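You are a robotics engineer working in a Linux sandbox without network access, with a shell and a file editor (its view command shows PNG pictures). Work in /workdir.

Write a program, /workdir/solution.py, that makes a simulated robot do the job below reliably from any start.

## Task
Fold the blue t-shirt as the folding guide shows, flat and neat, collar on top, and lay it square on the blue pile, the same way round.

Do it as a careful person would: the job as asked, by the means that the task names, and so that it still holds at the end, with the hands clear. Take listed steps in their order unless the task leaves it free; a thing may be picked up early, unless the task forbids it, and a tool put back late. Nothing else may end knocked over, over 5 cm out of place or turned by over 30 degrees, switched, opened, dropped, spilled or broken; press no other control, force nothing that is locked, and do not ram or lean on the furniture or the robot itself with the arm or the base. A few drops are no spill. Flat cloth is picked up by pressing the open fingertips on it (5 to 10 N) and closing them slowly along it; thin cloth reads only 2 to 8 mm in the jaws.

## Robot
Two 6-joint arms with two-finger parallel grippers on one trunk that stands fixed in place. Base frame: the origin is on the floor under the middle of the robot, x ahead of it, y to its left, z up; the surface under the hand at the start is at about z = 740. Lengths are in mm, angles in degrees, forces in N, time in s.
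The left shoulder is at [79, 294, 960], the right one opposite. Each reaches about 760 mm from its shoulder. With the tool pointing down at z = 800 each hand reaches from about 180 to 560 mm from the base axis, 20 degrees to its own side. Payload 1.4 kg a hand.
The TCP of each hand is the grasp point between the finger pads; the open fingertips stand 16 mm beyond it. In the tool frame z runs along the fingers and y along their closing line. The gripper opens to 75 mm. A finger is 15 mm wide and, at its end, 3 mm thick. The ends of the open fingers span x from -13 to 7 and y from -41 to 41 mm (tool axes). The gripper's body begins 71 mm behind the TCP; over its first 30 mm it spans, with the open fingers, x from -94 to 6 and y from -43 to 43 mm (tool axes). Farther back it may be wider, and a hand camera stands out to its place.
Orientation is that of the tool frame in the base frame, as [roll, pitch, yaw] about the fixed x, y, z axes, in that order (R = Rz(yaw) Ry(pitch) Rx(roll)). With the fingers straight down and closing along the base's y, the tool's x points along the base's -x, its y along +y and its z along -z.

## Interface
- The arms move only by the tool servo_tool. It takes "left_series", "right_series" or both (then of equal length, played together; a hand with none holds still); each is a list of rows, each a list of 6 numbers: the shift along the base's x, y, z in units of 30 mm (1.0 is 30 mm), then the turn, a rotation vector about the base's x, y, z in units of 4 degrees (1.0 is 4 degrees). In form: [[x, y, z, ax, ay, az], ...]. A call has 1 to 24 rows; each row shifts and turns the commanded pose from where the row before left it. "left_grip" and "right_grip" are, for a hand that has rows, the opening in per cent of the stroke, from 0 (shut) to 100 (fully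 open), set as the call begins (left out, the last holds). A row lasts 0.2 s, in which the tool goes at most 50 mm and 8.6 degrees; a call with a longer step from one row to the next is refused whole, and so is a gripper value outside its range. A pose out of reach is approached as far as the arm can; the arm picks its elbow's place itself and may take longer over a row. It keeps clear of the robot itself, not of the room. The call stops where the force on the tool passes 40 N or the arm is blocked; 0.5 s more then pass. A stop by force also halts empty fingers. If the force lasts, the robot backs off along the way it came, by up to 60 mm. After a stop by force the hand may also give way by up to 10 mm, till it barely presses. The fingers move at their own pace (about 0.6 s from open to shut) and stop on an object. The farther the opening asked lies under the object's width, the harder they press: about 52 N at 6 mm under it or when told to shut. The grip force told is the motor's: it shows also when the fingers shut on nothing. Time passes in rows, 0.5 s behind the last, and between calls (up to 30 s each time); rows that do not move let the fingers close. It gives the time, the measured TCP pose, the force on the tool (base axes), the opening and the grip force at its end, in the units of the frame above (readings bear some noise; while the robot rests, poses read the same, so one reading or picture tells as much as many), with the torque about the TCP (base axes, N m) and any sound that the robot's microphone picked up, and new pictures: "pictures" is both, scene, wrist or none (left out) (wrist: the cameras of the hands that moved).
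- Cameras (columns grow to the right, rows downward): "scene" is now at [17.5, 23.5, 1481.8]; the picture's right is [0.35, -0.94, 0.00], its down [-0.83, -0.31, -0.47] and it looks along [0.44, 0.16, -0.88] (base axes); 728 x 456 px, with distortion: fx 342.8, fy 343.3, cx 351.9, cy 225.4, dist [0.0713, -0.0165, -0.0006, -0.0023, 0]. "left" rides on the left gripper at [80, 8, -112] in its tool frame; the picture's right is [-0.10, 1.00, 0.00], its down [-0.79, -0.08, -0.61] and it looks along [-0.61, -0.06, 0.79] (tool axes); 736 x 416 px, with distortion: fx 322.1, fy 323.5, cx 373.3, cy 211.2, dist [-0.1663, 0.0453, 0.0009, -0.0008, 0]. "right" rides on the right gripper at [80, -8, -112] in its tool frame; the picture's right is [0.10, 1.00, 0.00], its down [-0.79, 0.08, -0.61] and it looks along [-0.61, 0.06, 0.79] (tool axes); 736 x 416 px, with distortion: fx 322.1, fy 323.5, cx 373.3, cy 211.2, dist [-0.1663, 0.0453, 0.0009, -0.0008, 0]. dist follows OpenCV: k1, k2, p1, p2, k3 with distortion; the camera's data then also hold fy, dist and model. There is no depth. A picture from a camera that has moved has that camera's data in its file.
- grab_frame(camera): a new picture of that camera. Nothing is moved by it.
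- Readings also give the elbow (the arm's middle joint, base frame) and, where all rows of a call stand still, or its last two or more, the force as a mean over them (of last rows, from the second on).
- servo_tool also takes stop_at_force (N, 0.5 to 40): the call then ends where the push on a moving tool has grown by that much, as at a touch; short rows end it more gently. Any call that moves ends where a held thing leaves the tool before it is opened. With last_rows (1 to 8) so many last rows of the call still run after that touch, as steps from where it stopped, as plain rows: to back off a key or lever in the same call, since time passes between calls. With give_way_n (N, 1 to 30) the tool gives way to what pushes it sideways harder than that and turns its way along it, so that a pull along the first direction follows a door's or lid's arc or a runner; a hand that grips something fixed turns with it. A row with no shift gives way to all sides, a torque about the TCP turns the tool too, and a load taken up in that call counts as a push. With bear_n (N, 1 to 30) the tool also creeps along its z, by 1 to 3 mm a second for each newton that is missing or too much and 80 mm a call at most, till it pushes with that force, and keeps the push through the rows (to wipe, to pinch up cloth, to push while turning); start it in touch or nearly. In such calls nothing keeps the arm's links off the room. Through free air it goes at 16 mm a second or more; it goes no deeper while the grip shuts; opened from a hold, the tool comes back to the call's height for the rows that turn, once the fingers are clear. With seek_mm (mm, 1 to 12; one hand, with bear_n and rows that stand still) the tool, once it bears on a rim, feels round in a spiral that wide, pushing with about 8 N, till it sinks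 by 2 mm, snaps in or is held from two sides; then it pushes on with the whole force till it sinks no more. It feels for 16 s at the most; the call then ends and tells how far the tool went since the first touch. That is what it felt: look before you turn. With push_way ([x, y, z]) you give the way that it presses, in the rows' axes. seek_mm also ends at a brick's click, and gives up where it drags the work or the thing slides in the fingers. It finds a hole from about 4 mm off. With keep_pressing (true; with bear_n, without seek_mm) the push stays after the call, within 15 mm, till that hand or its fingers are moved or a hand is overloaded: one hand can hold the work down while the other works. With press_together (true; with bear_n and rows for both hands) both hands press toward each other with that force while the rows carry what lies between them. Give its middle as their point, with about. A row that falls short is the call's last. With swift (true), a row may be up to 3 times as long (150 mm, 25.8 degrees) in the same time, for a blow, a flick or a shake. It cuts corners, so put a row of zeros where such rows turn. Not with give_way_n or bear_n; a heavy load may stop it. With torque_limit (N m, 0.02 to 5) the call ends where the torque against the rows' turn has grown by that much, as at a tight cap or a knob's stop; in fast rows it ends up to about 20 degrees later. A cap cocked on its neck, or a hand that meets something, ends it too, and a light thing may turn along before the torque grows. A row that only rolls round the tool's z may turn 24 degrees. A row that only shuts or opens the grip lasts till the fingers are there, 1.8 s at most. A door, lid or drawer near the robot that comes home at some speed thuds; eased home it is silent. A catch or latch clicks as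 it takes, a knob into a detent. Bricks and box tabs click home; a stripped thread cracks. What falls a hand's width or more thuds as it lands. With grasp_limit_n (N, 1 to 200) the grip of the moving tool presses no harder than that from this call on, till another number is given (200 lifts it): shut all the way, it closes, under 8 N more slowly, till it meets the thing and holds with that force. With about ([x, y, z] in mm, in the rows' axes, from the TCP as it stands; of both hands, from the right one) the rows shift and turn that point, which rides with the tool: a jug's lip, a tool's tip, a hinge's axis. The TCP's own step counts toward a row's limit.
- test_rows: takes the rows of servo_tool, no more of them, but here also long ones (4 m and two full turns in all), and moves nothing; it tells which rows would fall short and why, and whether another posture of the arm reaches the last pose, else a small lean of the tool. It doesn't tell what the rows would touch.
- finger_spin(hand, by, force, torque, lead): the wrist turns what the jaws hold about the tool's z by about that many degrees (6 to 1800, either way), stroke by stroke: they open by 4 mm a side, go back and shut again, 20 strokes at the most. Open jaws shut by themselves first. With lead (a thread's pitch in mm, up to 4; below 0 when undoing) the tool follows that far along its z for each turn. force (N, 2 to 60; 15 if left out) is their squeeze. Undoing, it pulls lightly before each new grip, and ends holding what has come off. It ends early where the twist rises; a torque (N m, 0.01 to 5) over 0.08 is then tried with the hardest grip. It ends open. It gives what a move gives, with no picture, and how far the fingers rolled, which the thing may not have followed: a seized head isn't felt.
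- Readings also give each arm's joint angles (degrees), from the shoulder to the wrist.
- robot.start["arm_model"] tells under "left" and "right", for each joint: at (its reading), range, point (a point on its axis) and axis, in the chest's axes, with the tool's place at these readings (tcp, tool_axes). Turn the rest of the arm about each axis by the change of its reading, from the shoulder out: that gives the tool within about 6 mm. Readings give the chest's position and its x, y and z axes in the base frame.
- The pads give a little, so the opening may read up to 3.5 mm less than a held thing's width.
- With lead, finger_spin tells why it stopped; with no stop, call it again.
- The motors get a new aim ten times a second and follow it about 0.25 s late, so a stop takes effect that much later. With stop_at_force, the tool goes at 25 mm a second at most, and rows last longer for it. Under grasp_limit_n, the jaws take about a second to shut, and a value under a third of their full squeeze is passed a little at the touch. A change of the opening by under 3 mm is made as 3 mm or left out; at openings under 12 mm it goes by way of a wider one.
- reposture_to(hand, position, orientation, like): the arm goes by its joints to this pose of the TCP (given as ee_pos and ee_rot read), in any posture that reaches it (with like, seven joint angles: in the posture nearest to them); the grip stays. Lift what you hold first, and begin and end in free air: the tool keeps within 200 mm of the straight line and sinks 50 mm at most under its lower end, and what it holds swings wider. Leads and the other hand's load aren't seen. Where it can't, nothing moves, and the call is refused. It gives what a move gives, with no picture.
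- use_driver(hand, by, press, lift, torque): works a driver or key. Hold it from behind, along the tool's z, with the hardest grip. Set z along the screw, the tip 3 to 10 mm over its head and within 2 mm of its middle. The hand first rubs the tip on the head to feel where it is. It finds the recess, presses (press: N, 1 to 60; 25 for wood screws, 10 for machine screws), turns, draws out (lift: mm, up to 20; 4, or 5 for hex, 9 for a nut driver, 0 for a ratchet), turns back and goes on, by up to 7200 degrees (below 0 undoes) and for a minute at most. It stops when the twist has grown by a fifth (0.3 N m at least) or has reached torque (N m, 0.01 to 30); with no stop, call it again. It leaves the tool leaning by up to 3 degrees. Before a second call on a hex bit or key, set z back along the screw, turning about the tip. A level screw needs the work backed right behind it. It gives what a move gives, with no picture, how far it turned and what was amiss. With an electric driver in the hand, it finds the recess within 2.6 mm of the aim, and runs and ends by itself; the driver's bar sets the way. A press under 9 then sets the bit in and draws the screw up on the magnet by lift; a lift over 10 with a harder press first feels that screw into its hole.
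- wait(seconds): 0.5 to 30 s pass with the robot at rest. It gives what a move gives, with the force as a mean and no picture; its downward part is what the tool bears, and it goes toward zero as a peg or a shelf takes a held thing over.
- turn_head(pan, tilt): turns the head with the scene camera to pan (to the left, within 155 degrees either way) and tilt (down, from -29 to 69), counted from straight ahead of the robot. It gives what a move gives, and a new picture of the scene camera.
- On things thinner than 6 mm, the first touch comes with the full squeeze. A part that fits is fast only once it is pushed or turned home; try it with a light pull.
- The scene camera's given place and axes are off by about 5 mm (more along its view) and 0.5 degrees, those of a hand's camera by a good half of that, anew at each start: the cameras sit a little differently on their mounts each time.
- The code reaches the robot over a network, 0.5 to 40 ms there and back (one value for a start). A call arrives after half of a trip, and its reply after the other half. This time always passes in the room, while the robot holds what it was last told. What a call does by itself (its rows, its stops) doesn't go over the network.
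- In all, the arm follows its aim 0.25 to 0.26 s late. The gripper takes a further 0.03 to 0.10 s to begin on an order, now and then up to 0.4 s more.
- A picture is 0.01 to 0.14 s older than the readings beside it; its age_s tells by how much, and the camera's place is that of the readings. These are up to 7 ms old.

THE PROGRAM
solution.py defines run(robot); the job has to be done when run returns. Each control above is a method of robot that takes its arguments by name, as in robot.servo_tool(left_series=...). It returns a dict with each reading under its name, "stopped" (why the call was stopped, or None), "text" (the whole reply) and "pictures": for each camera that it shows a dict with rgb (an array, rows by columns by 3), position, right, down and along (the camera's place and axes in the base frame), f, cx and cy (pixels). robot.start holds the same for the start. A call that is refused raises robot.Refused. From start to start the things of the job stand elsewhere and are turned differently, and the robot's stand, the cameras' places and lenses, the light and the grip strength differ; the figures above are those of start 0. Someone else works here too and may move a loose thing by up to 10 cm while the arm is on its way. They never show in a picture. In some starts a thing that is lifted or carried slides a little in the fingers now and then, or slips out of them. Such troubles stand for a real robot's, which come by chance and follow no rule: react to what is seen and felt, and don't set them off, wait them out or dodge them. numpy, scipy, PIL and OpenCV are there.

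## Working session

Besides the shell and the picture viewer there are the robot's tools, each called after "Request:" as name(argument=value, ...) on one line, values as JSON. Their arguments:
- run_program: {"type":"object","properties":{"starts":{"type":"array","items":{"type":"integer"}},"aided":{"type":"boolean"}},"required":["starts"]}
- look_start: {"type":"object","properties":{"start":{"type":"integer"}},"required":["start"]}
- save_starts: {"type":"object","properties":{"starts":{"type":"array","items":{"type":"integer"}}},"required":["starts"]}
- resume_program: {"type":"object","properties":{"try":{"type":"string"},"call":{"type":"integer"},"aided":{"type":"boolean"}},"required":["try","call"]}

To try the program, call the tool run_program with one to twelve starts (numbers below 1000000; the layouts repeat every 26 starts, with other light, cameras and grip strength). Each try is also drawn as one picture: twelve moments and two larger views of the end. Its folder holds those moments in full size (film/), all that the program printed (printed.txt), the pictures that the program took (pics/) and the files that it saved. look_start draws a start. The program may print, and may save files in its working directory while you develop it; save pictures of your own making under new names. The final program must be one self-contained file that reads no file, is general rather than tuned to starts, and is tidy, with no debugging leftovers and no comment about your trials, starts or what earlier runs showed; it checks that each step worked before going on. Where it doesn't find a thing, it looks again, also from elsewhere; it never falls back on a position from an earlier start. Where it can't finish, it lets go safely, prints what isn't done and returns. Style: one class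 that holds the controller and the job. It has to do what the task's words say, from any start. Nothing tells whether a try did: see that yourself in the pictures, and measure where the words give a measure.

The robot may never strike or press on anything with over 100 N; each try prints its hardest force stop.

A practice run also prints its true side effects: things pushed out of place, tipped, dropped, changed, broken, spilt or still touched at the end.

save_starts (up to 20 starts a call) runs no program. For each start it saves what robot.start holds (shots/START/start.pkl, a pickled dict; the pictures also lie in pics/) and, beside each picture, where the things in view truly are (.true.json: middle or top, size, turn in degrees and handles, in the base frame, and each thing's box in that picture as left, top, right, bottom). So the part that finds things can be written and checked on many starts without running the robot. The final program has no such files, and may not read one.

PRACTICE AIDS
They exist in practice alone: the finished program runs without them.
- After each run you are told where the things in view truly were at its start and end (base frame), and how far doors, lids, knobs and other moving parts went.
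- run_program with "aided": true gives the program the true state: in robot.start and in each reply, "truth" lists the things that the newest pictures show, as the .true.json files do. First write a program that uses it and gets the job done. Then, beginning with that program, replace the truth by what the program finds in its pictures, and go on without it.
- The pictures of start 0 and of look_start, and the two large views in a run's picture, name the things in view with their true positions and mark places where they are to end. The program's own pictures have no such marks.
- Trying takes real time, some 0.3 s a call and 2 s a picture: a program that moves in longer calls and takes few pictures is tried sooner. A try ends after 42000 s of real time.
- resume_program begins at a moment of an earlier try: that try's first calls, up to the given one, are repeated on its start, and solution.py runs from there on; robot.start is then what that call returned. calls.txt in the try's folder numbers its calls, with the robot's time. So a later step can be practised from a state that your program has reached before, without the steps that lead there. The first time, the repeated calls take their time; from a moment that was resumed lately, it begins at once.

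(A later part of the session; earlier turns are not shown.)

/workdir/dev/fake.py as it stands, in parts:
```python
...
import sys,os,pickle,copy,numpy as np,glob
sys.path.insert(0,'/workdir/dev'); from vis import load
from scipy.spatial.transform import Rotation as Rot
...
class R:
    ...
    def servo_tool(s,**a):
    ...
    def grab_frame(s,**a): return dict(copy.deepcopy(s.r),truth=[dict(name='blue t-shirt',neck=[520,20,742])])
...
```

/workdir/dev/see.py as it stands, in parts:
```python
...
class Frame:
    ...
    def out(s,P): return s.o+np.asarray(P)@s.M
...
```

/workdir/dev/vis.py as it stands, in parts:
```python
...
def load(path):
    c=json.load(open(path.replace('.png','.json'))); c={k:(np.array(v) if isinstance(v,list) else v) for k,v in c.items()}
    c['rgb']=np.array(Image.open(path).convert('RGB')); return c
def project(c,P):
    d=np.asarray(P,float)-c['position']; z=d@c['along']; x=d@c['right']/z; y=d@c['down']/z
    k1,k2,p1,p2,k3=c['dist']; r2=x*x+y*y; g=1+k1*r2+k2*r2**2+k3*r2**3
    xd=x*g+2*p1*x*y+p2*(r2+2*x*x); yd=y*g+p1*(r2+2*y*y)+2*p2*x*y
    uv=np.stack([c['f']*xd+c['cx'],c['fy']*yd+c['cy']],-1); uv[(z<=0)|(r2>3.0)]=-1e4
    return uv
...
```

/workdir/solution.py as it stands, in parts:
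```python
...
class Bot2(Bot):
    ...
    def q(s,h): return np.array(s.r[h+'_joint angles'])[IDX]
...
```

View /tmp/a.png

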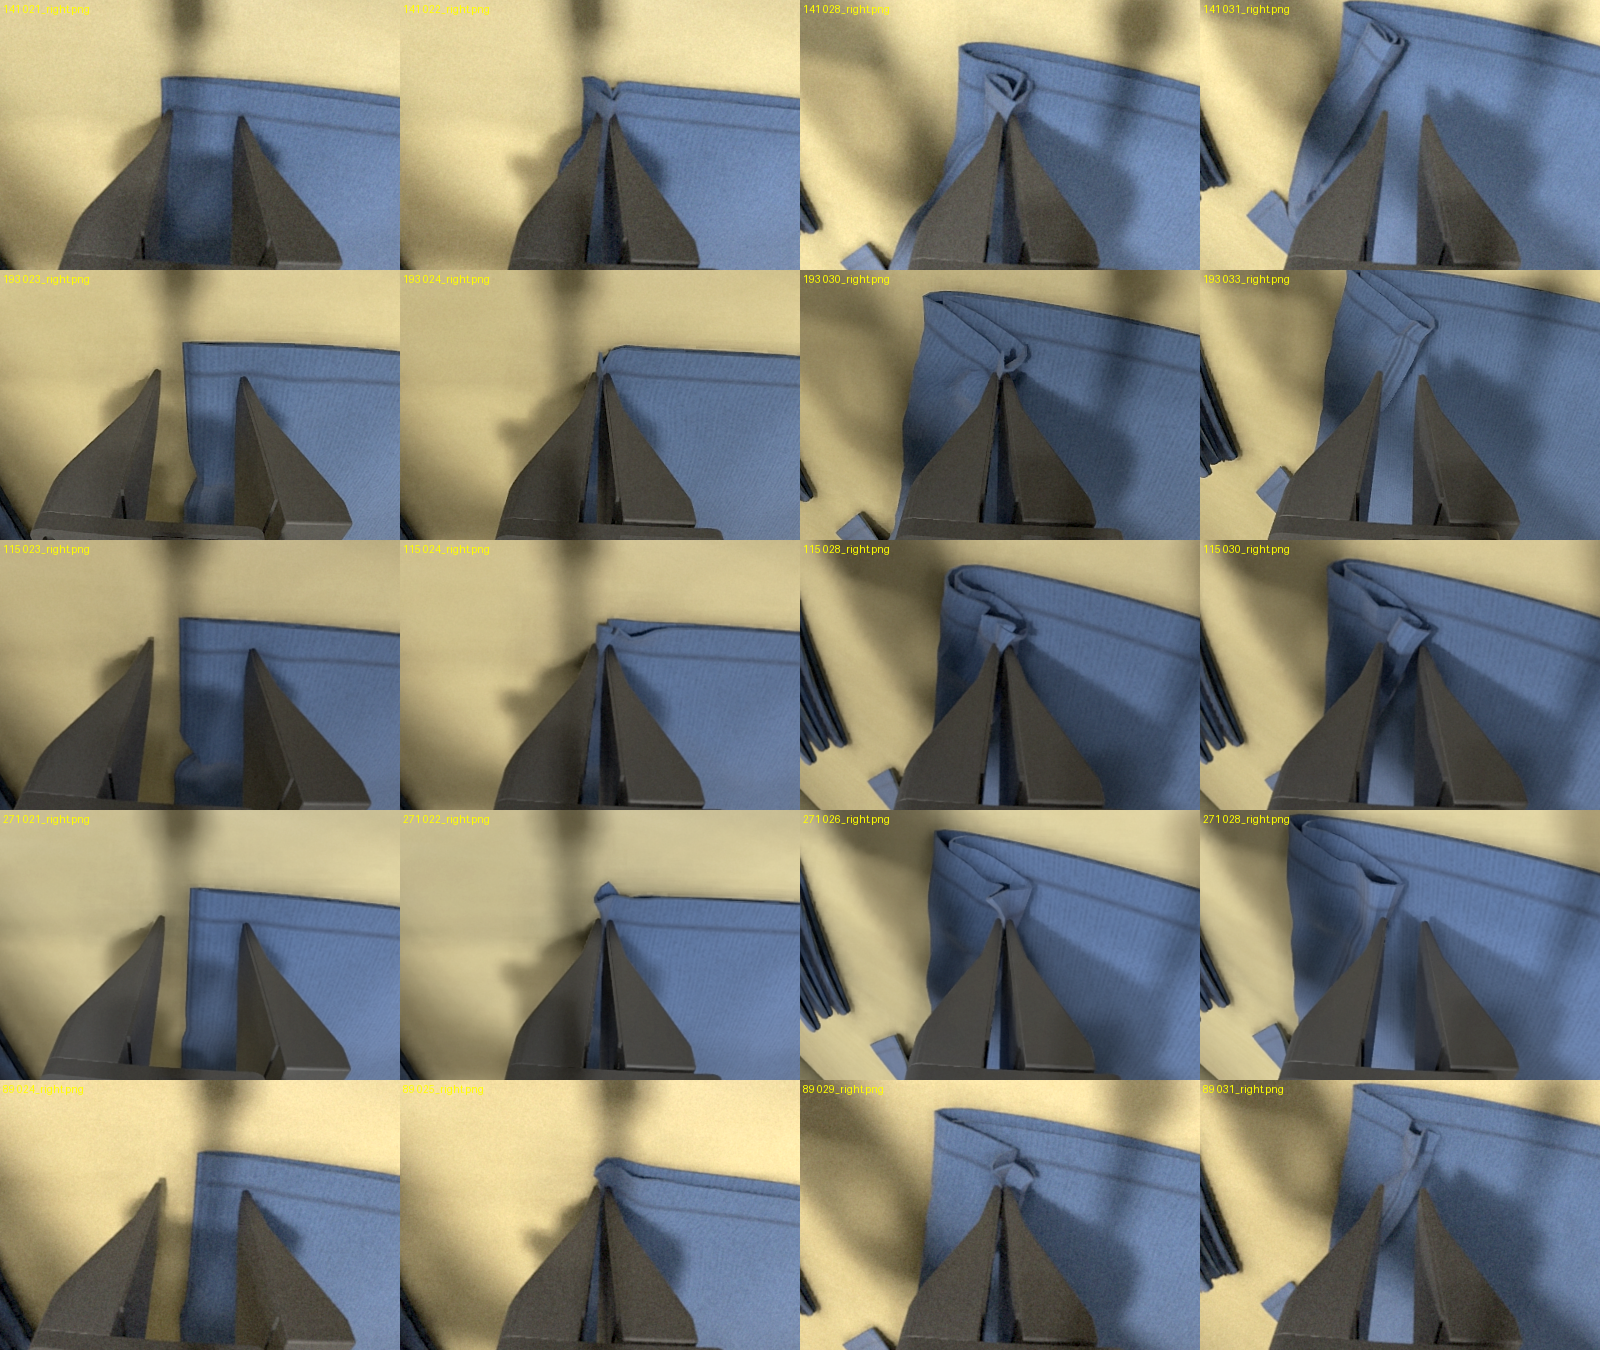

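```bash
cd /workdir; grep -n "test_rows" -r dev/*.py runs/003_start7/solution.py | head; head -c 2500 runs/003_start7/printed.txt; cat > /tmp/piles.py <<'E'
import sys,glob,json; sys.path.insert(0,'/workdir/dev')
from vis import *
ims=[]
for s in range(26):
    f=glob.glob(f'/workdir/shots/{s}/pics/*scene.png')[0]; T=json.load(open(f.replace('.png','.true.json')))['things']
    P=[x for x in T if x['name'].startswith('folded')]; p=max(P,key=lambda x:x['centre'][2])
    print(s,[(np.array(q['centre'][:2])-p['centre'][:2]).tolist()+[q['yaw']-p['yaw']] for q in P if q is not p],p['size'],p['foot_top_z'])
E
python3 /tmp/piles.py; cat > /tmp/p2.py <<'E'
import sys,glob,json; sys.path.insert(0,'/workdir/dev')
from vis import *
ims=[]
for f,c,a in [('007_start11',(410,-320),6),('007_start89',(410,-320),6),('006_start102',(338,-425),-8),('004_start2',(481,-470),-1)]:
    pic=load(sorted(glob.glob(f'/workdir/runs/{f}/pics/*scene.png'))[2]); u,v=np.meshgrid(np.arange(170,-170,-.75),np.arange(170,-170,-.75),indexing='ij'); t=np.radians(a)
    P=np.stack([c[0]+u*np.cos(t)-v*np.sin(t),c[1]+u*np.sin(t)+v*np.cos(t),0*u+800],-1); uv=project(pic,P).astype(np.float32); im=cv2.remap(pic['rgb'],uv[...,0],uv[...,1],cv2.INTER_CUBIC)
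    im=(im*1.4).clip(0,255).astype(np.uint8); cv2.rectangle(im,(int((170-94.5)/.75),int((170-114.5)/.75)),(int((170+94.5)/.75),int((170+114.5)/.75)),(255,0,0),1); ims.append(im)
Image.fromarray(np.hstack(ims)).save('/tmp/a.png')
E
python3 /tmp/p2.py
```

```text
dev/fake.py:29:    def test_rows(s,**a): return {'text':'ok','stopped':None}
['Refused', 'start']
[{'name': 'blue t-shirt', 'centre': [429.0, 80.0, 742.0], 'corners': [[204.0, -97.0, 742.0], [554.0, -167.0, 743.0], [532.0, 337.0, 743.0], [190.0, 236.0, 742.0]], 'top_z': 748.0, 'own_corners': [[204.0, -97.0, 742.0], [190.0, 236.0, 742.0], [532.0, 337.0, 743.0], [554.0, -167.0, 743.0]], 'lies_open': 1.0, 'neck': [631.0, 89.0, 742.0]}, {'name': 'folded blue t-shirt', 'centre': [377.0, -356.0, 792.0], 'size': [189.0, 229.0, 21.0], 'yaw': -104.0, 'tilt': 0, 'foot_top_z': [782.0, 802.0]}, {'name': 'folded blue t-shirt', 'centre': [378.0, -366.0, 771.0], 'size': [189.0, 229.0, 21.0], 'yaw': -103.0, 'tilt': 0, 'foot_top_z': [758.0, 783.0]}, {'name': 'folded blue t-shirt', 'centre': [384.0, -359.0, 750.0], 'size': [189.0, 229.0, 21.0], 'yaw': -105.0, 'tilt': 0, 'foot_top_z': [738.0, 762.0]}]
s left t 0.0 [291.0, 165.8, 1010.6] [179.8, 0.2, 179.9] F [-0.8, -0.3, 0.0] w 75.0 None real 0.0
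s right t 0.0 [317.0, -107.3, 952.3] [-179.9, 0.3, -179.6] F [-0.1, -0.2, -0.1] w 75.0 None real 0.0
park left t 3.8 [246.9, 518.3, 950.3] [179.7, -0.1, -179.9] F [-1.5, -2.3, -1.3] w 75.0 None real 3.5
park right t 3.8 [151.2, -618.2, 952.7] [-179.5, 0.1, -179.9] F [-1.1, 3.6, -0.5] w 75.0 None real 3.5
time_s: 3.8
left_ee_pos: [246.9, 518.3, 950.3]
left_ee_rot: [179.7, -0.1, -179.9]
left_ft_force: [-1.5, -2.3, -1.3]
left_wrist_torque: [-0.01, 0.0, 0.03]
left_gripper_width: 75.0
left_grip_force: 0.0
left_joint angles: [-43.2, 10.2, 0.0, 100.2, 69.5, 90.3, -43.1]
left_elbow: [108.9, 345.9, 1220.1]
right_ee_pos: [151.2, -618.2, 952.7]
right_ee_rot: [-179.5, 0.1, -179.9]
right_ft_force: [-1.1, 3.6, -0.5]
right_wrist_torque: [-0.02, 0.06, -0.02]
right_gripper_width: 75.0
right_grip_force: 0.1
right_joint angles: [-66.9, 15.9, 0.0, 92.6, 71.0, 90.1, -67.1]
right_elbow: [96.1, -384.9, 1214.0]
left joints allow a turn about the tool's z of: [70.0, -170.0]
right joints allow a turn about the tool's z of: [190.0, -50.0]
chest position: [-0.2, -0.2, 959.9]
chest axes: [[1.0, 0.0, 0.0], [0.0, 1.0, 0.0], [0.0, 0.0, 1.0]]
head pan, tilt: [6.2, 66.0]
time_s: 5.0
left_ee_pos: [247.2, 518.3, 950.1]
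left_ee_rot: [179.7, -0.1, -179.9]
left_ft_force: [-0.7, -1.4, 0.0]
left_wrist_torque: [0.0, 0.02, 0.0]
left_gripper_width: 75.0
left_grip_force: 0.0
left_joint angles: [-43.2, 10.2, 0.0, 100.2, 69.4, 90.3, -43.1]
left_elbow: [108.9, 345.9, 1220.1]
right_ee_pos: [151.1, -618.9, 952.0]
right_ee_rot: [-179.6, 0.0, -179.9]
right_ft_force: [-0.9, 2.2, -1.1]
right_wrist_torque: [-0.00 [[-1.0, -11.0, 1.0], [6.0, -5.0, -2.0]] [189.0, 229.0, 21.0] [782.0, 802.0]
1 [[6.0, -3.0, 1.0], [12.0, 1.0, -2.0]] [189.0, 229.0, 21.0] [782.0, 802.0]
2 [[3.0, -8.0, 1.0], [9.0, -4.0, -2.0]] [189.0, 229.0, 21.0] [782.0, 802.0]
3 [[6.0, -2.0, 1.0], [11.0, 2.0, -1.0]] [189.0, 229.0, 21.0] [782.0, 802.0]
4 [[6.0, -9.0, 1.0], [9.0, 0.0, -2.0]] [189.0, 229.0, 21.0] [782.0, 802.0]
5 [[6.0, -6.0, 1.0], [9.0, 3.0, -2.0]] [189.0, 229.0, 21.0] [782.0, 802.0]
6 [[3.0, -9.0, 1.0], [9.0, -5.0, -1.0]] [189.0, 229.0, 21.0] [782.0, 802.0]
7 [[1.0, -10.0, 1.0], [7.0, -3.0, -1.0]] [189.0, 229.0, 21.0] [782.0, 802.0]
8 [[-2.0, -4.0, 1.0], [5.0, 0.0, -1.0]] [189.0, 229.0, 21.0] [782.0, 802.0]
9 [[2.0, -9.0, 1.0], [8.0, -6.0, -1.0]] [189.0, 229.0, 21.0] [782.0, 802.0]
10 [[4.0, -7.0, 2.0], [9.0, -3.0, -1.0]] [189.0, 229.0, 21.0] [782.0, 802.0]
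11 [[6.0, -1.0, 1.0], [11.0, 4.0, -1.0]] [189.0, 229.0, 21.0] [782.0, 802.0]
12 [[3.0, -9.0, 1.0], [9.0, -5.0, -2.0]] [189.0, 229.0, 21.0] [782.0, 802.0]
13 [[7.0, -1.0, 1.0], [12.0, 5.0, -2.0]] [189.0, 229.0, 21.0] [782.0, 802.0]
14 [[7.0, 0.0, 1.0], [11.0, 7.0, -2.0]] [189.0, 229.0, 21.0] [782.0, 802.0]
15 [[3.0, -9.0, 1.0], [8.0, -5.0, -1.0]] [189.0, 229.0, 21.0] [782.0, 802.0]
16 [[6.0, -1.0, 1.0], [11.0, 5.0, -2.0]] [189.0, 229.0, 21.0] [782.0, 802.0]
17 [[6.0, -1.0, 1.0], [11.0, 3.0, -2.0]] [189.0, 229.0, 21.0] [782.0, 802.0]
18 [[7.0, -1.0, 1.0]] [189.0, 229.0, 21.0] [782.0, 802.0]
19 [[-2.0, -5.0, 1.0], [5.0, -1.0, -2.0]] [189.0, 229.0, 21.0] [782.0, 802.0]
20 [[6.0, -1.0, 1.0], [10.0, 7.0, -2.0]] [189.0, 229.0, 21.0] [782.0, 802.0]
21 [[3.0, -10.0, 2.0], [8.0, -7.0, -1.0]] [189.0, 229.0, 21.0] [782.0, 802.0]
22 [[-3.0, -4.0, 1.0], [5.0, -3.0, -2.0]] [189.0, 229.0, 21.0] [782.0, 802.0]
23 [[5.0, -9.0, 1.0], [8.0, -1.0, -2.0]] [189.0, 229.0, 21.0] [782.0, 802.0]
24 [[2.0, -8.0, 1.0], [8.0, -5.0, -2.0]] [189.0, 229.0, 21.0] [782.0, 802.0]
25 [[7.0, -4.0, 1.0], [11.0, 1.0, -2.0]] [189.0, 229.0, 21.0] [782.0, 802.0]
```

View /tmp/a.png

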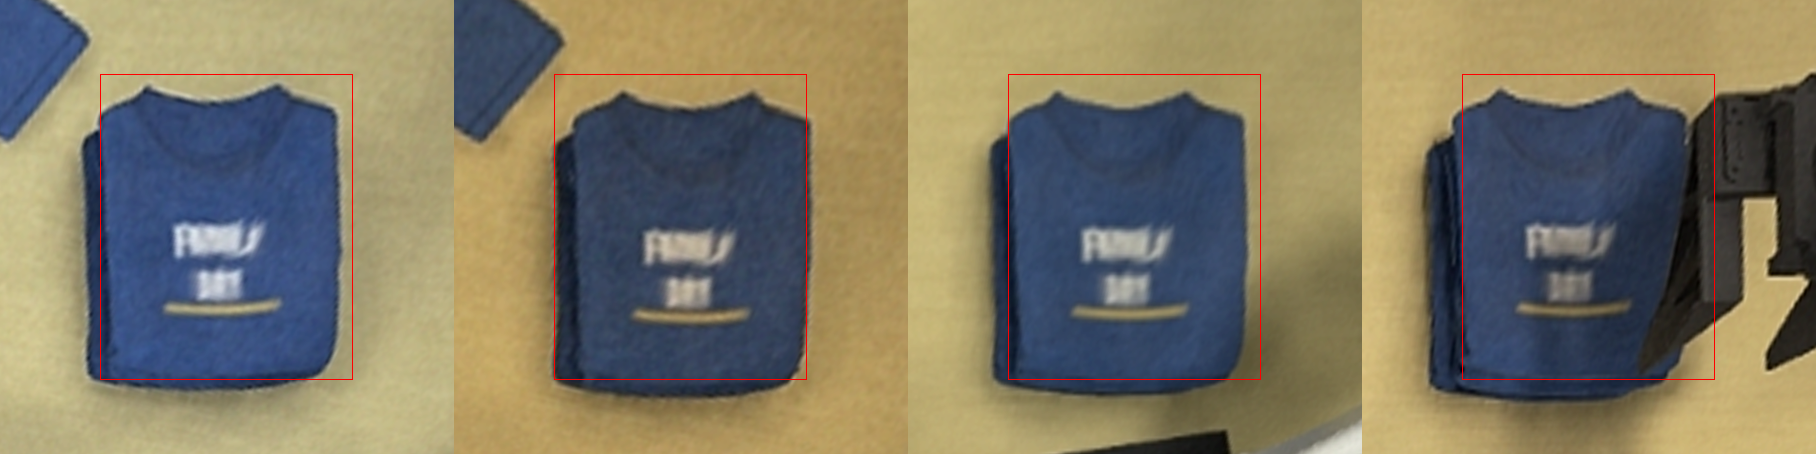

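```bash
cd /workdir; cat > /tmp/gap.py <<'E'
import json,glob,numpy as np
for s in range(26):
    T=json.load(open(glob.glob(f'shots/{s}/pics/*scene.true.json')[0]))['things']
    t=[x for x in T if x['name']=='blue t-shirt'][0]; c=np.array(t['own_corners'])[:,:2]; o=(c[0]+c[1])/2; d=np.array(t['neck'][:2])-o; U=d/np.linalg.norm(d); V=np.array([-U[1],U[0]])
    g=[x for x in T if 'guide' in x['name']]
    if not g: print(s,'none'); continue
    g=g[0]; a=np.radians(g['yaw']+90); n=np.array([np.cos(a),np.sin(a)]); m=np.array([-n[1],n[0]]); foot=np.array(g['centre'][:2])-n*g['size'][1]/2
    tips=[o+444*U+k*54*V for k in (1,-1)]
    print(s,'hem',o.round(),'gap',[round((foot-p)@n) for p in tips],'lat',[round((p-foot)@m) for p in tips],g['size'],g['yaw']+90,[x['name'] for x in T if 'shirt' not in x['name'] and 'guide' not in x['name']])
E
python3 /tmp/gap.py
```

```text
0 none
1 none
2 none
3 none
4 none
5 none
6 none
7 none
8 none
9 none
10 none
11 none
12 none
13 none
14 none
15 none
16 none
17 none
18 none
19 none
20 none
21 none
22 none
23 none
24 hem [222. -16.] gap [9, 2] lat [193, 86] [420.0, 193.0, 265.0] -5.0 []
25 none
```

```bash
cd /workdir/dev; cat > core.py <<'E'
"""Folds the blue t-shirt as the guide shows and lays it on the blue pile.

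Points on the table are complex numbers x + iy (mm). A frame is a pair (origin, heading): in the shirt's frame the real
part runs from the hem to the collar and the imaginary part to the left. Heights count from the table.
"""
from types import SimpleNamespace

import cv2
import numpy as np
from scipy.optimize import least_squares
from scipy.spatial import cKDTree
from scipy.spatial.transform import Rotation

TABLE = 740.0
FINGERTIP = 16.0                                    # beyond the TCP
HANDS = ('left', 'right')
SIDE = {'left': 1, 'right': -1}
SHOULDER = {'left': 60 + 300j, 'right': 60 - 300j}
JOINTS = [0, 1, 3, 4, 5, 6]                         # the third of the seven readings is no joint

# The left half of the spread shirt, from the hem's corner round the sleeve to the middle of the collar.
BODY = [165j, 261 + 165j, 250 + 204j, 333 + 256j, 342 + 253j, 394 + 166j]
COLLAR = [429 + 78j, 444 + 54j, 433 + 28j, 430]
# The left half of a folded shirt, from its middle.
FOLDED = [-115, -113 + 80j, -100 + 89j, 84 + 89j, 104 + 51j, 93 + 26j, 90]
PILE_HEIGHT = 60.0


class Failed(Exception):
    """A step that could not be done."""


def turn(degrees):
    return np.exp(1j * np.radians(degrees))


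def unit(z):
    return z / abs(z)


def out_of(frame, points):
    return frame[0] + frame[1] * points


def into(frame, points):
    return (points - frame[0]) / frame[1]


def xy(points):
    return np.stack([np.real(points), np.imag(points)], -1)


def lifted(points, height):
    return np.stack(np.broadcast_arrays(np.real(points), np.imag(points), TABLE + height), -1)


def ring(left, right):
    return np.r_[left, np.conj(right)[::-1]]


def along(polygon, step=1.0):
    """Points all round a closed polygon."""
    return np.concatenate([np.linspace(a, b, max(1, int(abs(b - a) / step)), endpoint=False)
                           for a, b in zip(polygon, np.roll(polygon, -1))])


def disc(radius):
    return cv2.getStructuringElement(cv2.MORPH_ELLIPSE, (2 * int(round(radius)) + 1,) * 2)


def pose(tip, height, heading, lean=0j):
    """The TCP's pose with the fingertips at a place. The fingers close across the heading; lean tells where to and by
    how many degrees they point away from straight down."""
    rotation = (Rotation.from_rotvec([np.imag(lean), -np.real(lean), 0], degrees=True)
                * Rotation.from_rotvec([0, 0, np.angle(heading)])).as_matrix() @ np.diag([-1.0, 1.0, -1.0])
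    return lifted(tip, height) - FINGERTIP * rotation[:, 2], rotation


class ShirtFolder:
    def __init__(self, robot):
        self.robot = robot
        self.state = robot.start
        self.aim = {hand: self.measured(hand) for hand in HANDS}
        self.arms = {hand: {key: np.array(value) for key, value in robot.start['arm_model'][hand].items()}
                     for hand in HANDS}
        self.chest = np.array([0.0, 0.0, robot.start['chest position'][2]])
        self.offset = 0j                            # from where the head sees a thing to where a hand finds it
        self.scene = self.shirt = self.pile = None
        self.halves = {1: BODY, -1: BODY}           # each half's outline; None while it is being folded

    # ---- the arms' geometry ----

    def forward(self, hand, angles):
        """The tool's position and rotation, and a point on and the direction of each joint's axis."""
        arm = self.arms[hand]
        rotation, shift, points, axes = np.eye(3), self.chest, [], []
        turns = Rotation.from_rotvec(arm['axis'][JOINTS] * (angles - arm['at'][JOINTS])[:, None], degrees=True)
        for point, axis, step in zip(arm['point'][JOINTS], arm['axis'][JOINTS], turns.as_matrix()):
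            points.append(rotation @ point + shift)
            axes.append(rotation @ axis)
            shift = shift + rotation @ (point - step @ point)
            rotation = rotation @ step
        return rotation @ arm['tcp'] + shift, rotation @ arm['tool_axes'].T, np.array(points), np.array(axes)

    def solve(self, hand, poses):
        """The joint angles at the last of these poses, or None if one of them is out of easy reach."""
        low, high = self.arms[hand]['range'][JOINTS].T + np.array([[3], [-3]])
        low[2] = 20
        bearing = np.angle(complex(*poses[0][0][:2]) - SHOULDER[hand], deg=True)
        angles = np.array([-SIDE[hand] * bearing, 40, 100, 40, 90, 0])
        for position, rotation in poses:
            for _ in range(25):
                p, r, points, axes = self.forward(hand, angles)
                error = np.r_[position - p, 200 * Rotation.from_matrix(rotation @ r.T).as_rotvec()]
                if np.linalg.norm(error) < 0.5:
                    break
                jacobian = np.vstack([np.cross(axes, p - points).T, 200 * axes.T])
                step = np.degrees(np.linalg.solve(jacobian.T @ jacobian + 100 * np.eye(6), jacobian.T @ error))
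                angles = np.clip(angles + step * min(1, 25 / np.abs(step).max()), low, high)
            else:
                return None
        return angles

    def swing(self, hand, start, goal, steps=4):
        """Poses that lead evenly, by the joints, from one pose to another."""
        a, b = self.solve(hand, [start]), self.solve(hand, [goal])
        if a is None or b is None:
            return [goal] * steps
        return [self.forward(hand, a + (b - a) * i / steps)[:2] for i in range(1, steps)] + [goal]

    def easy(self, hand, tip, height, heading, lean=0j):
        """That pose, leaning away from the shoulder as much more as its reach asks for."""
        for extra in range(0, 61, 5):
            goal = pose(tip, height, heading, lean + extra * unit(tip - SHOULDER[hand]))
            if self.solve(hand, [goal]) is not None:
                return goal
        raise Failed('a place is out of the %s hand\'s reach' % hand)

    # ---- motion ----

    def measured(self, hand):
        return (np.array(self.state[hand + '_ee_pos'], float),
                Rotation.from_euler('xyz', self.state[hand + '_ee_rot'], degrees=True).as_matrix())

    def holds(self, hand):
        return 0.9 < self.state[hand + '_gripper_width'] < 25

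    def move(self, paths, speed=245, rest=0, opening=None, pictures='none', **options):
        """Leads the hands through their poses together. Tells whether they got to the end."""
        rows, aim = {hand: [] for hand in paths}, dict(self.aim)
        for goals in zip(*paths.values()):
            steps = [np.r_[p - aim[hand][0], Rotation.from_matrix(r @ aim[hand][1].T).as_rotvec(degrees=True)]
                     for hand, (p, r) in zip(paths, goals)]
            seconds = max(max(np.linalg.norm(s[:3]) / speed, np.linalg.norm(s[3:]) / 42) for s in steps)
            count = max(1, int(np.ceil(seconds / 0.2)))
            for hand, step, goal in zip(paths, steps, goals):
                rows[hand] += [list(step / count / [30, 30, 30, 4, 4, 4])] * count
                aim[hand] = goal
        if opening is not None:
            options.update({hand + '_grip': opening / 0.75 for hand in paths})
        rows = {hand + '_series': series + [[0] * 6] * rest for hand, series in rows.items()}
        total = len(next(iter(rows.values())))
        for first in range(0, total, 24):
            self.servo(pictures=pictures if first + 24 >= total else 'none', **options,
                       **{name: series[first:first + 24] for name, series in rows.items()})
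            if self.state['stopped'] or 'out of reach' in self.state['text']:
                self.aim.update({hand: self.measured(hand) for hand in paths})
                return False
        self.aim = aim
        return True

    def servo(self, **arguments):
        self.state = self.robot.servo_tool(**arguments)

    def stay(self, hands, rows, **options):
        return self.move({hand: [self.aim[hand]] for hand in hands}, rest=rows - 1, **options)

    def park(self, hands=HANDS):
        """Takes the hands up and to the sides, out of the head's view of the work."""
        places = {'left': pose(260 + 470j, 194, turn(20)), 'right': pose(200 - 600j, 194, turn(-30))}
        for _ in range(3):
            paths = {}
            for hand in hands:
                position, rotation = self.aim[hand]
                tip = position + FINGERTIP * rotation[:, 2]
                heading = unit(complex(rotation[1, 1], -rotation[0, 1]))
                lean = 57 * complex(*rotation[:2, 2])
                up = self.easy(hand, complex(*tip[:2]), max(tip[2] - TABLE, 130), heading, lean)
                paths[hand] = [up] + self.swing(hand, up, places[hand])
            if self.move(paths):
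                return
        raise Failed('an arm cannot be taken aside')

    # ---- seeing ----

    @staticmethod
    def project(picture, points):
        rays = points - picture['position']
        depth = np.maximum(rays @ picture['along'], 1e-3)
        x, y = rays @ picture['right'] / depth, rays @ picture['down'] / depth
        k1, k2, p1, p2, k3 = picture['dist']
        r2 = x * x + y * y
        gain = 1 + r2 * (k1 + r2 * (k2 + r2 * k3))
        column = picture['f'] * (x * gain + 2 * p1 * x * y + p2 * (r2 + 2 * x * x)) + picture['cx']
        row = picture['fy'] * (y * gain + p1 * (r2 + 2 * y * y) + 2 * p2 * x * y) + picture['cy']
        return [np.where(r2 < 3, value, -1e4).astype(np.float32) for value in (column, row)]

    def view(self, picture, height, corner=120 - 760j, size=760 + 1320j, grain=1.5):
        """A picture laid onto a level plane, with masks of blue cloth and bare table and the edge between them."""
        def blueness(image):
            return (image[..., 2] - image[..., 0]) / (image.sum(-1) + 15)

        grid = corner + np.arange(0, size.real, grain)[:, None] + 1j * np.arange(0, size.imag, grain)
        column, row = self.project(picture, lifted(grid, height))
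        image = cv2.GaussianBlur(picture['rgb'].astype(np.float32), (0, 0), 0.7)
        counts, levels = np.histogram(blueness(image), np.arange(0.11, 0.4, 0.01))
        cloth_level = levels[counts.argmax()] + 0.005 if counts.max() > 300 else 0.2
        inside = (column > 1) & (row > 1) & (column < image.shape[1] - 2) & (row < image.shape[0] - 2)
        image = cv2.remap(image, column, row, cv2.INTER_LINEAR)
        blue, light = blueness(image) - cloth_level, image.mean(-1)
        core = cv2.morphologyEx(np.uint8((blue > -0.11) & inside), cv2.MORPH_OPEN, disc(3 / grain))
        table = cv2.morphologyEx(np.uint8((blue < -0.285) & inside & (light > 35)), cv2.MORPH_OPEN, disc(2 / grain))
        cloth = np.uint8(blue > -0.21) & cv2.dilate(core, disc(4 / grain))
        rim = (cloth > cv2.erode(cloth, disc(1))) & (cv2.dilate(table, disc(6 / grain)) > 0)
        return SimpleNamespace(picture=picture, height=height, corner=corner, grain=grain, grid=grid, blue=blue,
                               light=light, cloth=cloth, table=table, edge=grid[rim])

    @staticmethod
    def fill(view, polygon):
        mask = np.zeros(view.cloth.shape, np.uint8)
        return cv2.fillPoly(mask, [np.int32(np.round(xy((polygon - view.corner) / view.grain)[:, ::-1]))], 1)

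    @staticmethod
    def sample(view, image, points):
        index = np.float32(xy(np.atleast_2d(points - view.corner) / view.grain))
        return cv2.remap(np.float32(image), index[..., 1], index[..., 0], cv2.INTER_LINEAR)

    @staticmethod
    def fit(edge, model, frame, reaches=(20, 10, 5)):
        """Moves a frame till its model lies on the edge. Also gives the share of the model that has edge on it."""
        def moved(x):
            return frame[0] + complex(x[0], x[1]), frame[1] * turn(x[2] / 4)

        tree, x = cKDTree(xy(model)), np.zeros(3)
        for reach in reaches:
            near = edge[tree.query(xy(into(moved(x), edge)))[0] < reach]
            if len(near) < 20:
                return frame, 0.0
            x = least_squares(lambda x: np.r_[tree.query(xy(into(moved(x), near)))[0], 0.03 * x], x,
                              loss='soft_l1', f_scale=2, max_nfev=20).x
        return moved(x), np.mean(cKDTree(xy(into(moved(x), edge))).query(xy(model))[0] < 4)

    def search(self, view, outline, known, angles):
        """The frame in which an outline covers cloth best. known tells which places round the outline count."""
        grain, reach = 4 * view.grain, 340
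        size, middle = int(reach / grain), complex(outline.real.max() + outline.real.min()) / 2
        image = cv2.copyMakeBorder((np.float32(view.cloth) - view.table)[::4, ::4], *[size] * 4, cv2.BORDER_CONSTANT)
        steps = np.arange(-size, size + 1) * grain
        best = (-np.inf, None)
        for heading in turn(angles):
            shape = np.zeros((2 * size + 1,) * 2, np.uint8)
            cv2.fillPoly(shape, [np.int32(np.round(xy((outline - middle) * heading / grain)[:, ::-1])) + size], 1)
            weight = (2.0 * shape - cv2.dilate(shape, disc(4))) * known((steps[:, None] + 1j * steps) / heading + middle)
            _, score, _, (j, i) = cv2.minMaxLoc(cv2.matchTemplate(image, np.float32(weight), cv2.TM_CCORR))
            if score > best[0]:
                best = score, (view.corner + grain * complex(i, j) - middle * heading, heading)
        return best[1]

    def find_print(self, view):
        """The frame of a folded shirt that lies face up, from the white words and the yellow bar under them."""
        solid = cv2.morphologyEx(view.cloth, cv2.MORPH_CLOSE, disc(20 / view.grain))
        marks = np.uint8(view.blue < -0.12) & cv2.erode(solid, disc(12 / view.grain))
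        count, labels = cv2.connectedComponents(cv2.dilate(marks, disc(10 / view.grain)))
        best = (0, None)
        for label in range(1, count):
            mark = (labels == label) & (marks > 0)
            points = view.grid[mark]
            if not 900 < len(points) * view.grain ** 2 < 6000:
                continue
            for heading in turn(np.arange(-180, 180, 3)):
                local = into((points.mean(), heading), points)
                bar = local.real < np.percentile(local.real, 1) + 10
                span = np.ptp(local.imag[bar])
                score = bar.sum() * view.grain ** 2 * (view.blue[mark][bar].mean() < view.blue[mark][~bar].mean() + 0.03)
                if 65 < span < 105 and 50 < np.ptp(local.real) < 90 and score > best[0]:
                    best = score, (points[bar], heading)
        if best[1] is None:
            return None
        bar, heading = best[1]
        heading = heading * np.sqrt(unit(-np.sum(((bar - bar.mean()) / heading) ** 2)))
        return bar.mean() + 65 * heading, heading

    def shadow(self, view, frame, low, high):
        """The outline that a stack of folded shirts between two heights has in a view."""
        eye = view.picture['position']
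        foot, outline = complex(*eye[:2]), out_of(frame, ring(FOLDED, FOLDED))
        return [foot + (outline - foot) * (eye[2] - TABLE - view.height) / (eye[2] - TABLE - h) for h in (low, high)]

    def look(self):
        """A new view of the table from the head, with the pile found and blanked out."""
        picture = self.robot.grab_frame(camera='scene')['pictures']['scene']
        self.pile = self.find_print(self.view(picture, PILE_HEIGHT, grain=2)) or self.pile
        view = self.scene = self.view(picture, 3)
        if self.pile:
            hull = cv2.convexHull(np.float32(xy(np.concatenate(self.shadow(view, self.pile, 0, PILE_HEIGHT)))))[:, 0]
            pile = cv2.dilate(self.fill(view, hull[:, 0] + 1j * hull[:, 1]), disc(14 / view.grain))
            view.bare = view.cloth & (1 - pile)
            view.edge = view.edge[self.sample(view, pile, view.edge)[0] == 0]

    def find_shirt(self):
        """Finds the shirt's frame in the newest view, by those parts of its outline that are known."""
        def known(points):
            return np.all([(side * points.imag < 60) | (half is not None) for side, half in self.halves.items()], 0)

        outline = ring(*[list(self.halves[side] or [90j]) + COLLAR for side in (1, -1)])
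        model = along(outline)
        model, share = model[known(model)], 0
        if self.shirt:
            frame, share = self.fit(self.scene.edge, model, self.shirt)
        if share < 0.7:
            angles = np.angle(self.shirt[1], deg=True) + np.arange(-36, 37, 6) if self.shirt else np.arange(-180, 180, 6)
            other, better = self.fit(self.scene.edge, model, self.search(self.scene, outline, known, angles))
            if better > share:
                frame, share = other, better
        if share > 0.4:
            self.shirt = frame
        return share

    def locate(self, hand, point, height=3):
        """Matches the hand's picture with the head's round a point: the offset between them, and how well they agree."""
        def signed(view):
            return np.where(view.cloth, 1.0, -1.0 * cv2.dilate(view.table, disc(3)))

        size, slack = 60, 24
        near = self.view(self.state['pictures'][hand], height, point + self.offset - size * (1 + 1j),
                         (2 * size + 0.5) * (1 + 1j), 1)
        bell = np.exp(-0.5 * (np.arange(-size, size + 1) / 30) ** 2)
        patch = np.float32(signed(near) * np.outer(bell, bell))
        steps = np.arange(-size - slack, size + slack + 1)
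        far = self.sample(self.scene, signed(self.scene), point + steps[:, None] + 1j * steps)
        shifts = np.arange(-slack, slack + 1)[:, None] + 1j * np.arange(-slack, slack + 1)
        scores = cv2.matchTemplate(cv2.GaussianBlur(far, (0, 0), 1.5), patch, cv2.TM_CCORR) - 0.5 * abs(shifts) ** 2
        return self.offset - shifts.flat[scores.argmax()], scores.max() / max(np.abs(patch).sum(), 500)

E
cat > /tmp/t1.py <<'E'
import sys,glob,json,pickle,time,os; sys.path.insert(0,'/workdir/dev')
from vis import load
exec(open('/workdir/dev/core.py').read())
class R: pass
r=R(); r.start=pickle.load(open('/workdir/shots/0/start.pkl','rb')); print([k for k in r.start])
for d in sorted(glob.glob('/workdir/runs/00[4678]*')):
    f=sorted(glob.glob(d+'/pics/*scene.png'))[2]; pic=load(f); s=int(d.split('start')[-1])%26
    T=json.load(open(glob.glob(f'/workdir/shots/{s}/pics/*scene.true.json')[0]))['things']; p=max([x for x in T if x['name'].startswith('folded')],key=lambda x:x['centre'][2])
    r.grab_frame=lambda camera:{'pictures':{'scene':pic}}
    b=ShirtFolder(r); t=time.time(); b.look(); t1=time.time(); q=b.find_shirt(); 
    t_=[x for x in T if x['name']=='blue t-shirt'][0]; c=np.array(t_['own_corners']); o=complex(*(c[0,:2]+c[1,:2])/2)
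    print(d[-12:],np.round(into((complex(*p['centre'][:2]),turn(p['yaw']+90)),b.pile[0]),1) if b.pile else None,round(np.angle(b.pile[1],deg=True)-p['yaw']-90,1) if b.pile else None,'shirt',np.round(b.shirt[0]-o),round(q,2),'t %.2f %.2f'%(t1-t,time.time()-t1))
t=time.time(); print(b.solve('left',[pose(400+100j,10,1)]),time.time()-t); t=time.time(); print(b.solve('left',[pose(700+100j,10,1)]),time.time()-t)
E
python3 /tmp/t1.py
```

```text
['stopped', 'text', 'time_s', 'left_ee_pos', 'left_ee_rot', 'left_ft_force', 'left_wrist_torque', 'left_gripper_width', 'left_grip_force', 'left_joint angles', 'left_elbow', 'right_ee_pos', 'right_ee_rot', 'right_ft_force', 'right_wrist_torque', 'right_gripper_width', 'right_grip_force', 'right_joint angles', 'right_elbow', 'chest position', 'chest axes', 'head pan, tilt', 'pictures', 'arm_model']
s/004_start2 (1.3+13.9j) -0.9 shirt (4+4j) 0.8 t 0.12 0.09
/004_start28 (-1.2+13.3j) -0.8 shirt (2+7j) 0.8 t 0.09 0.09
/004_start54 (-12.4+16j) -1.1 shirt (-11+8j) 0.8 t 0.09 0.08
006_start102 (-0.7+4.3j) 1.5 shirt (-3-0j) 0.98 t 0.09 0.08
/006_start24 (-3.1+2j) -0.6 shirt (3+2j) 0.97 t 0.09 0.09
/006_start50 (-1.1+9.3j) -0.8 shirt (5+4j) 0.99 t 0.09 0.09
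/006_start76 (-3-8.1j) -1.0 shirt (5-7j) 0.98 t 0.09 0.09
/007_start11 (2.8+6.5j) 0.7 shirt (-0-0j) 1.0 t 0.09 0.09
007_start115 (-5.7+5.9j) 0.5 shirt (-3-0j) 1.0 t 0.09 0.09
007_start141 (-1.6+2.2j) 0.6 shirt (-1-6j) 0.99 t 0.10 0.09
/007_start37 (-6.5+5.9j) 0.2 shirt (-6+0j) 1.0 t 0.09 0.09
/007_start63 (-3.8+5.7j) 0.5 shirt (1+4j) 1.0 t 0.09 0.09
/007_start89 (-4-6.9j) -0.1 shirt (6-8j) 1.0 t 0.09 0.09
/008_start11 (2.7+6.9j) 0.7 shirt (-0-0j) 1.0 t 0.09 0.10
008_start115 (-5.6+5.6j) 0.4 shirt (-3+0j) 1.0 t 0.10 0.09
008_start141 (-1.6+2.2j) 0.6 shirt (-1-6j) 0.99 t 0.09 0.09
008_start167 (1.5+6.3j) -0.0 shirt (6+9j) 0.79 t 0.09 0.11
008_start193 (-5.7-8.9j) 0.5 shirt (-1-11j) 1.0 t 0.09 0.09
008_start219 (7.3+3.9j) 0.2 shirt (9+2j) 0.99 t 0.09 0.09
008_start245 (1+4.5j) 0.0 shirt (3-2j) 0.99 t 0.09 0.09
008_start271 (-1.8+13.5j) 0.1 shirt (-1+8j) 1.0 t 0.09 0.09
008_start297 (1.3+7.3j) -0.1 shirt (3+5j) 0.99 t 0.09 0.09
/008_start37 (-6.6+6.1j) 0.3 shirt (-6+0j) 1.0 t 0.09 0.09
/008_start63 (-3.8+5.7j) 0.5 shirt (1+4j) 1.0 t 0.09 0.09
/008_start89 (-4-6.9j) -0.1 shirt (6-8j) 1.0 t 0.09 0.08
[27.50756198 48.16009315 86.55620116 45.28287556 89.99720441 27.4965587 ] 0.0011184215545654297
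None 0.0038907527923583984
```

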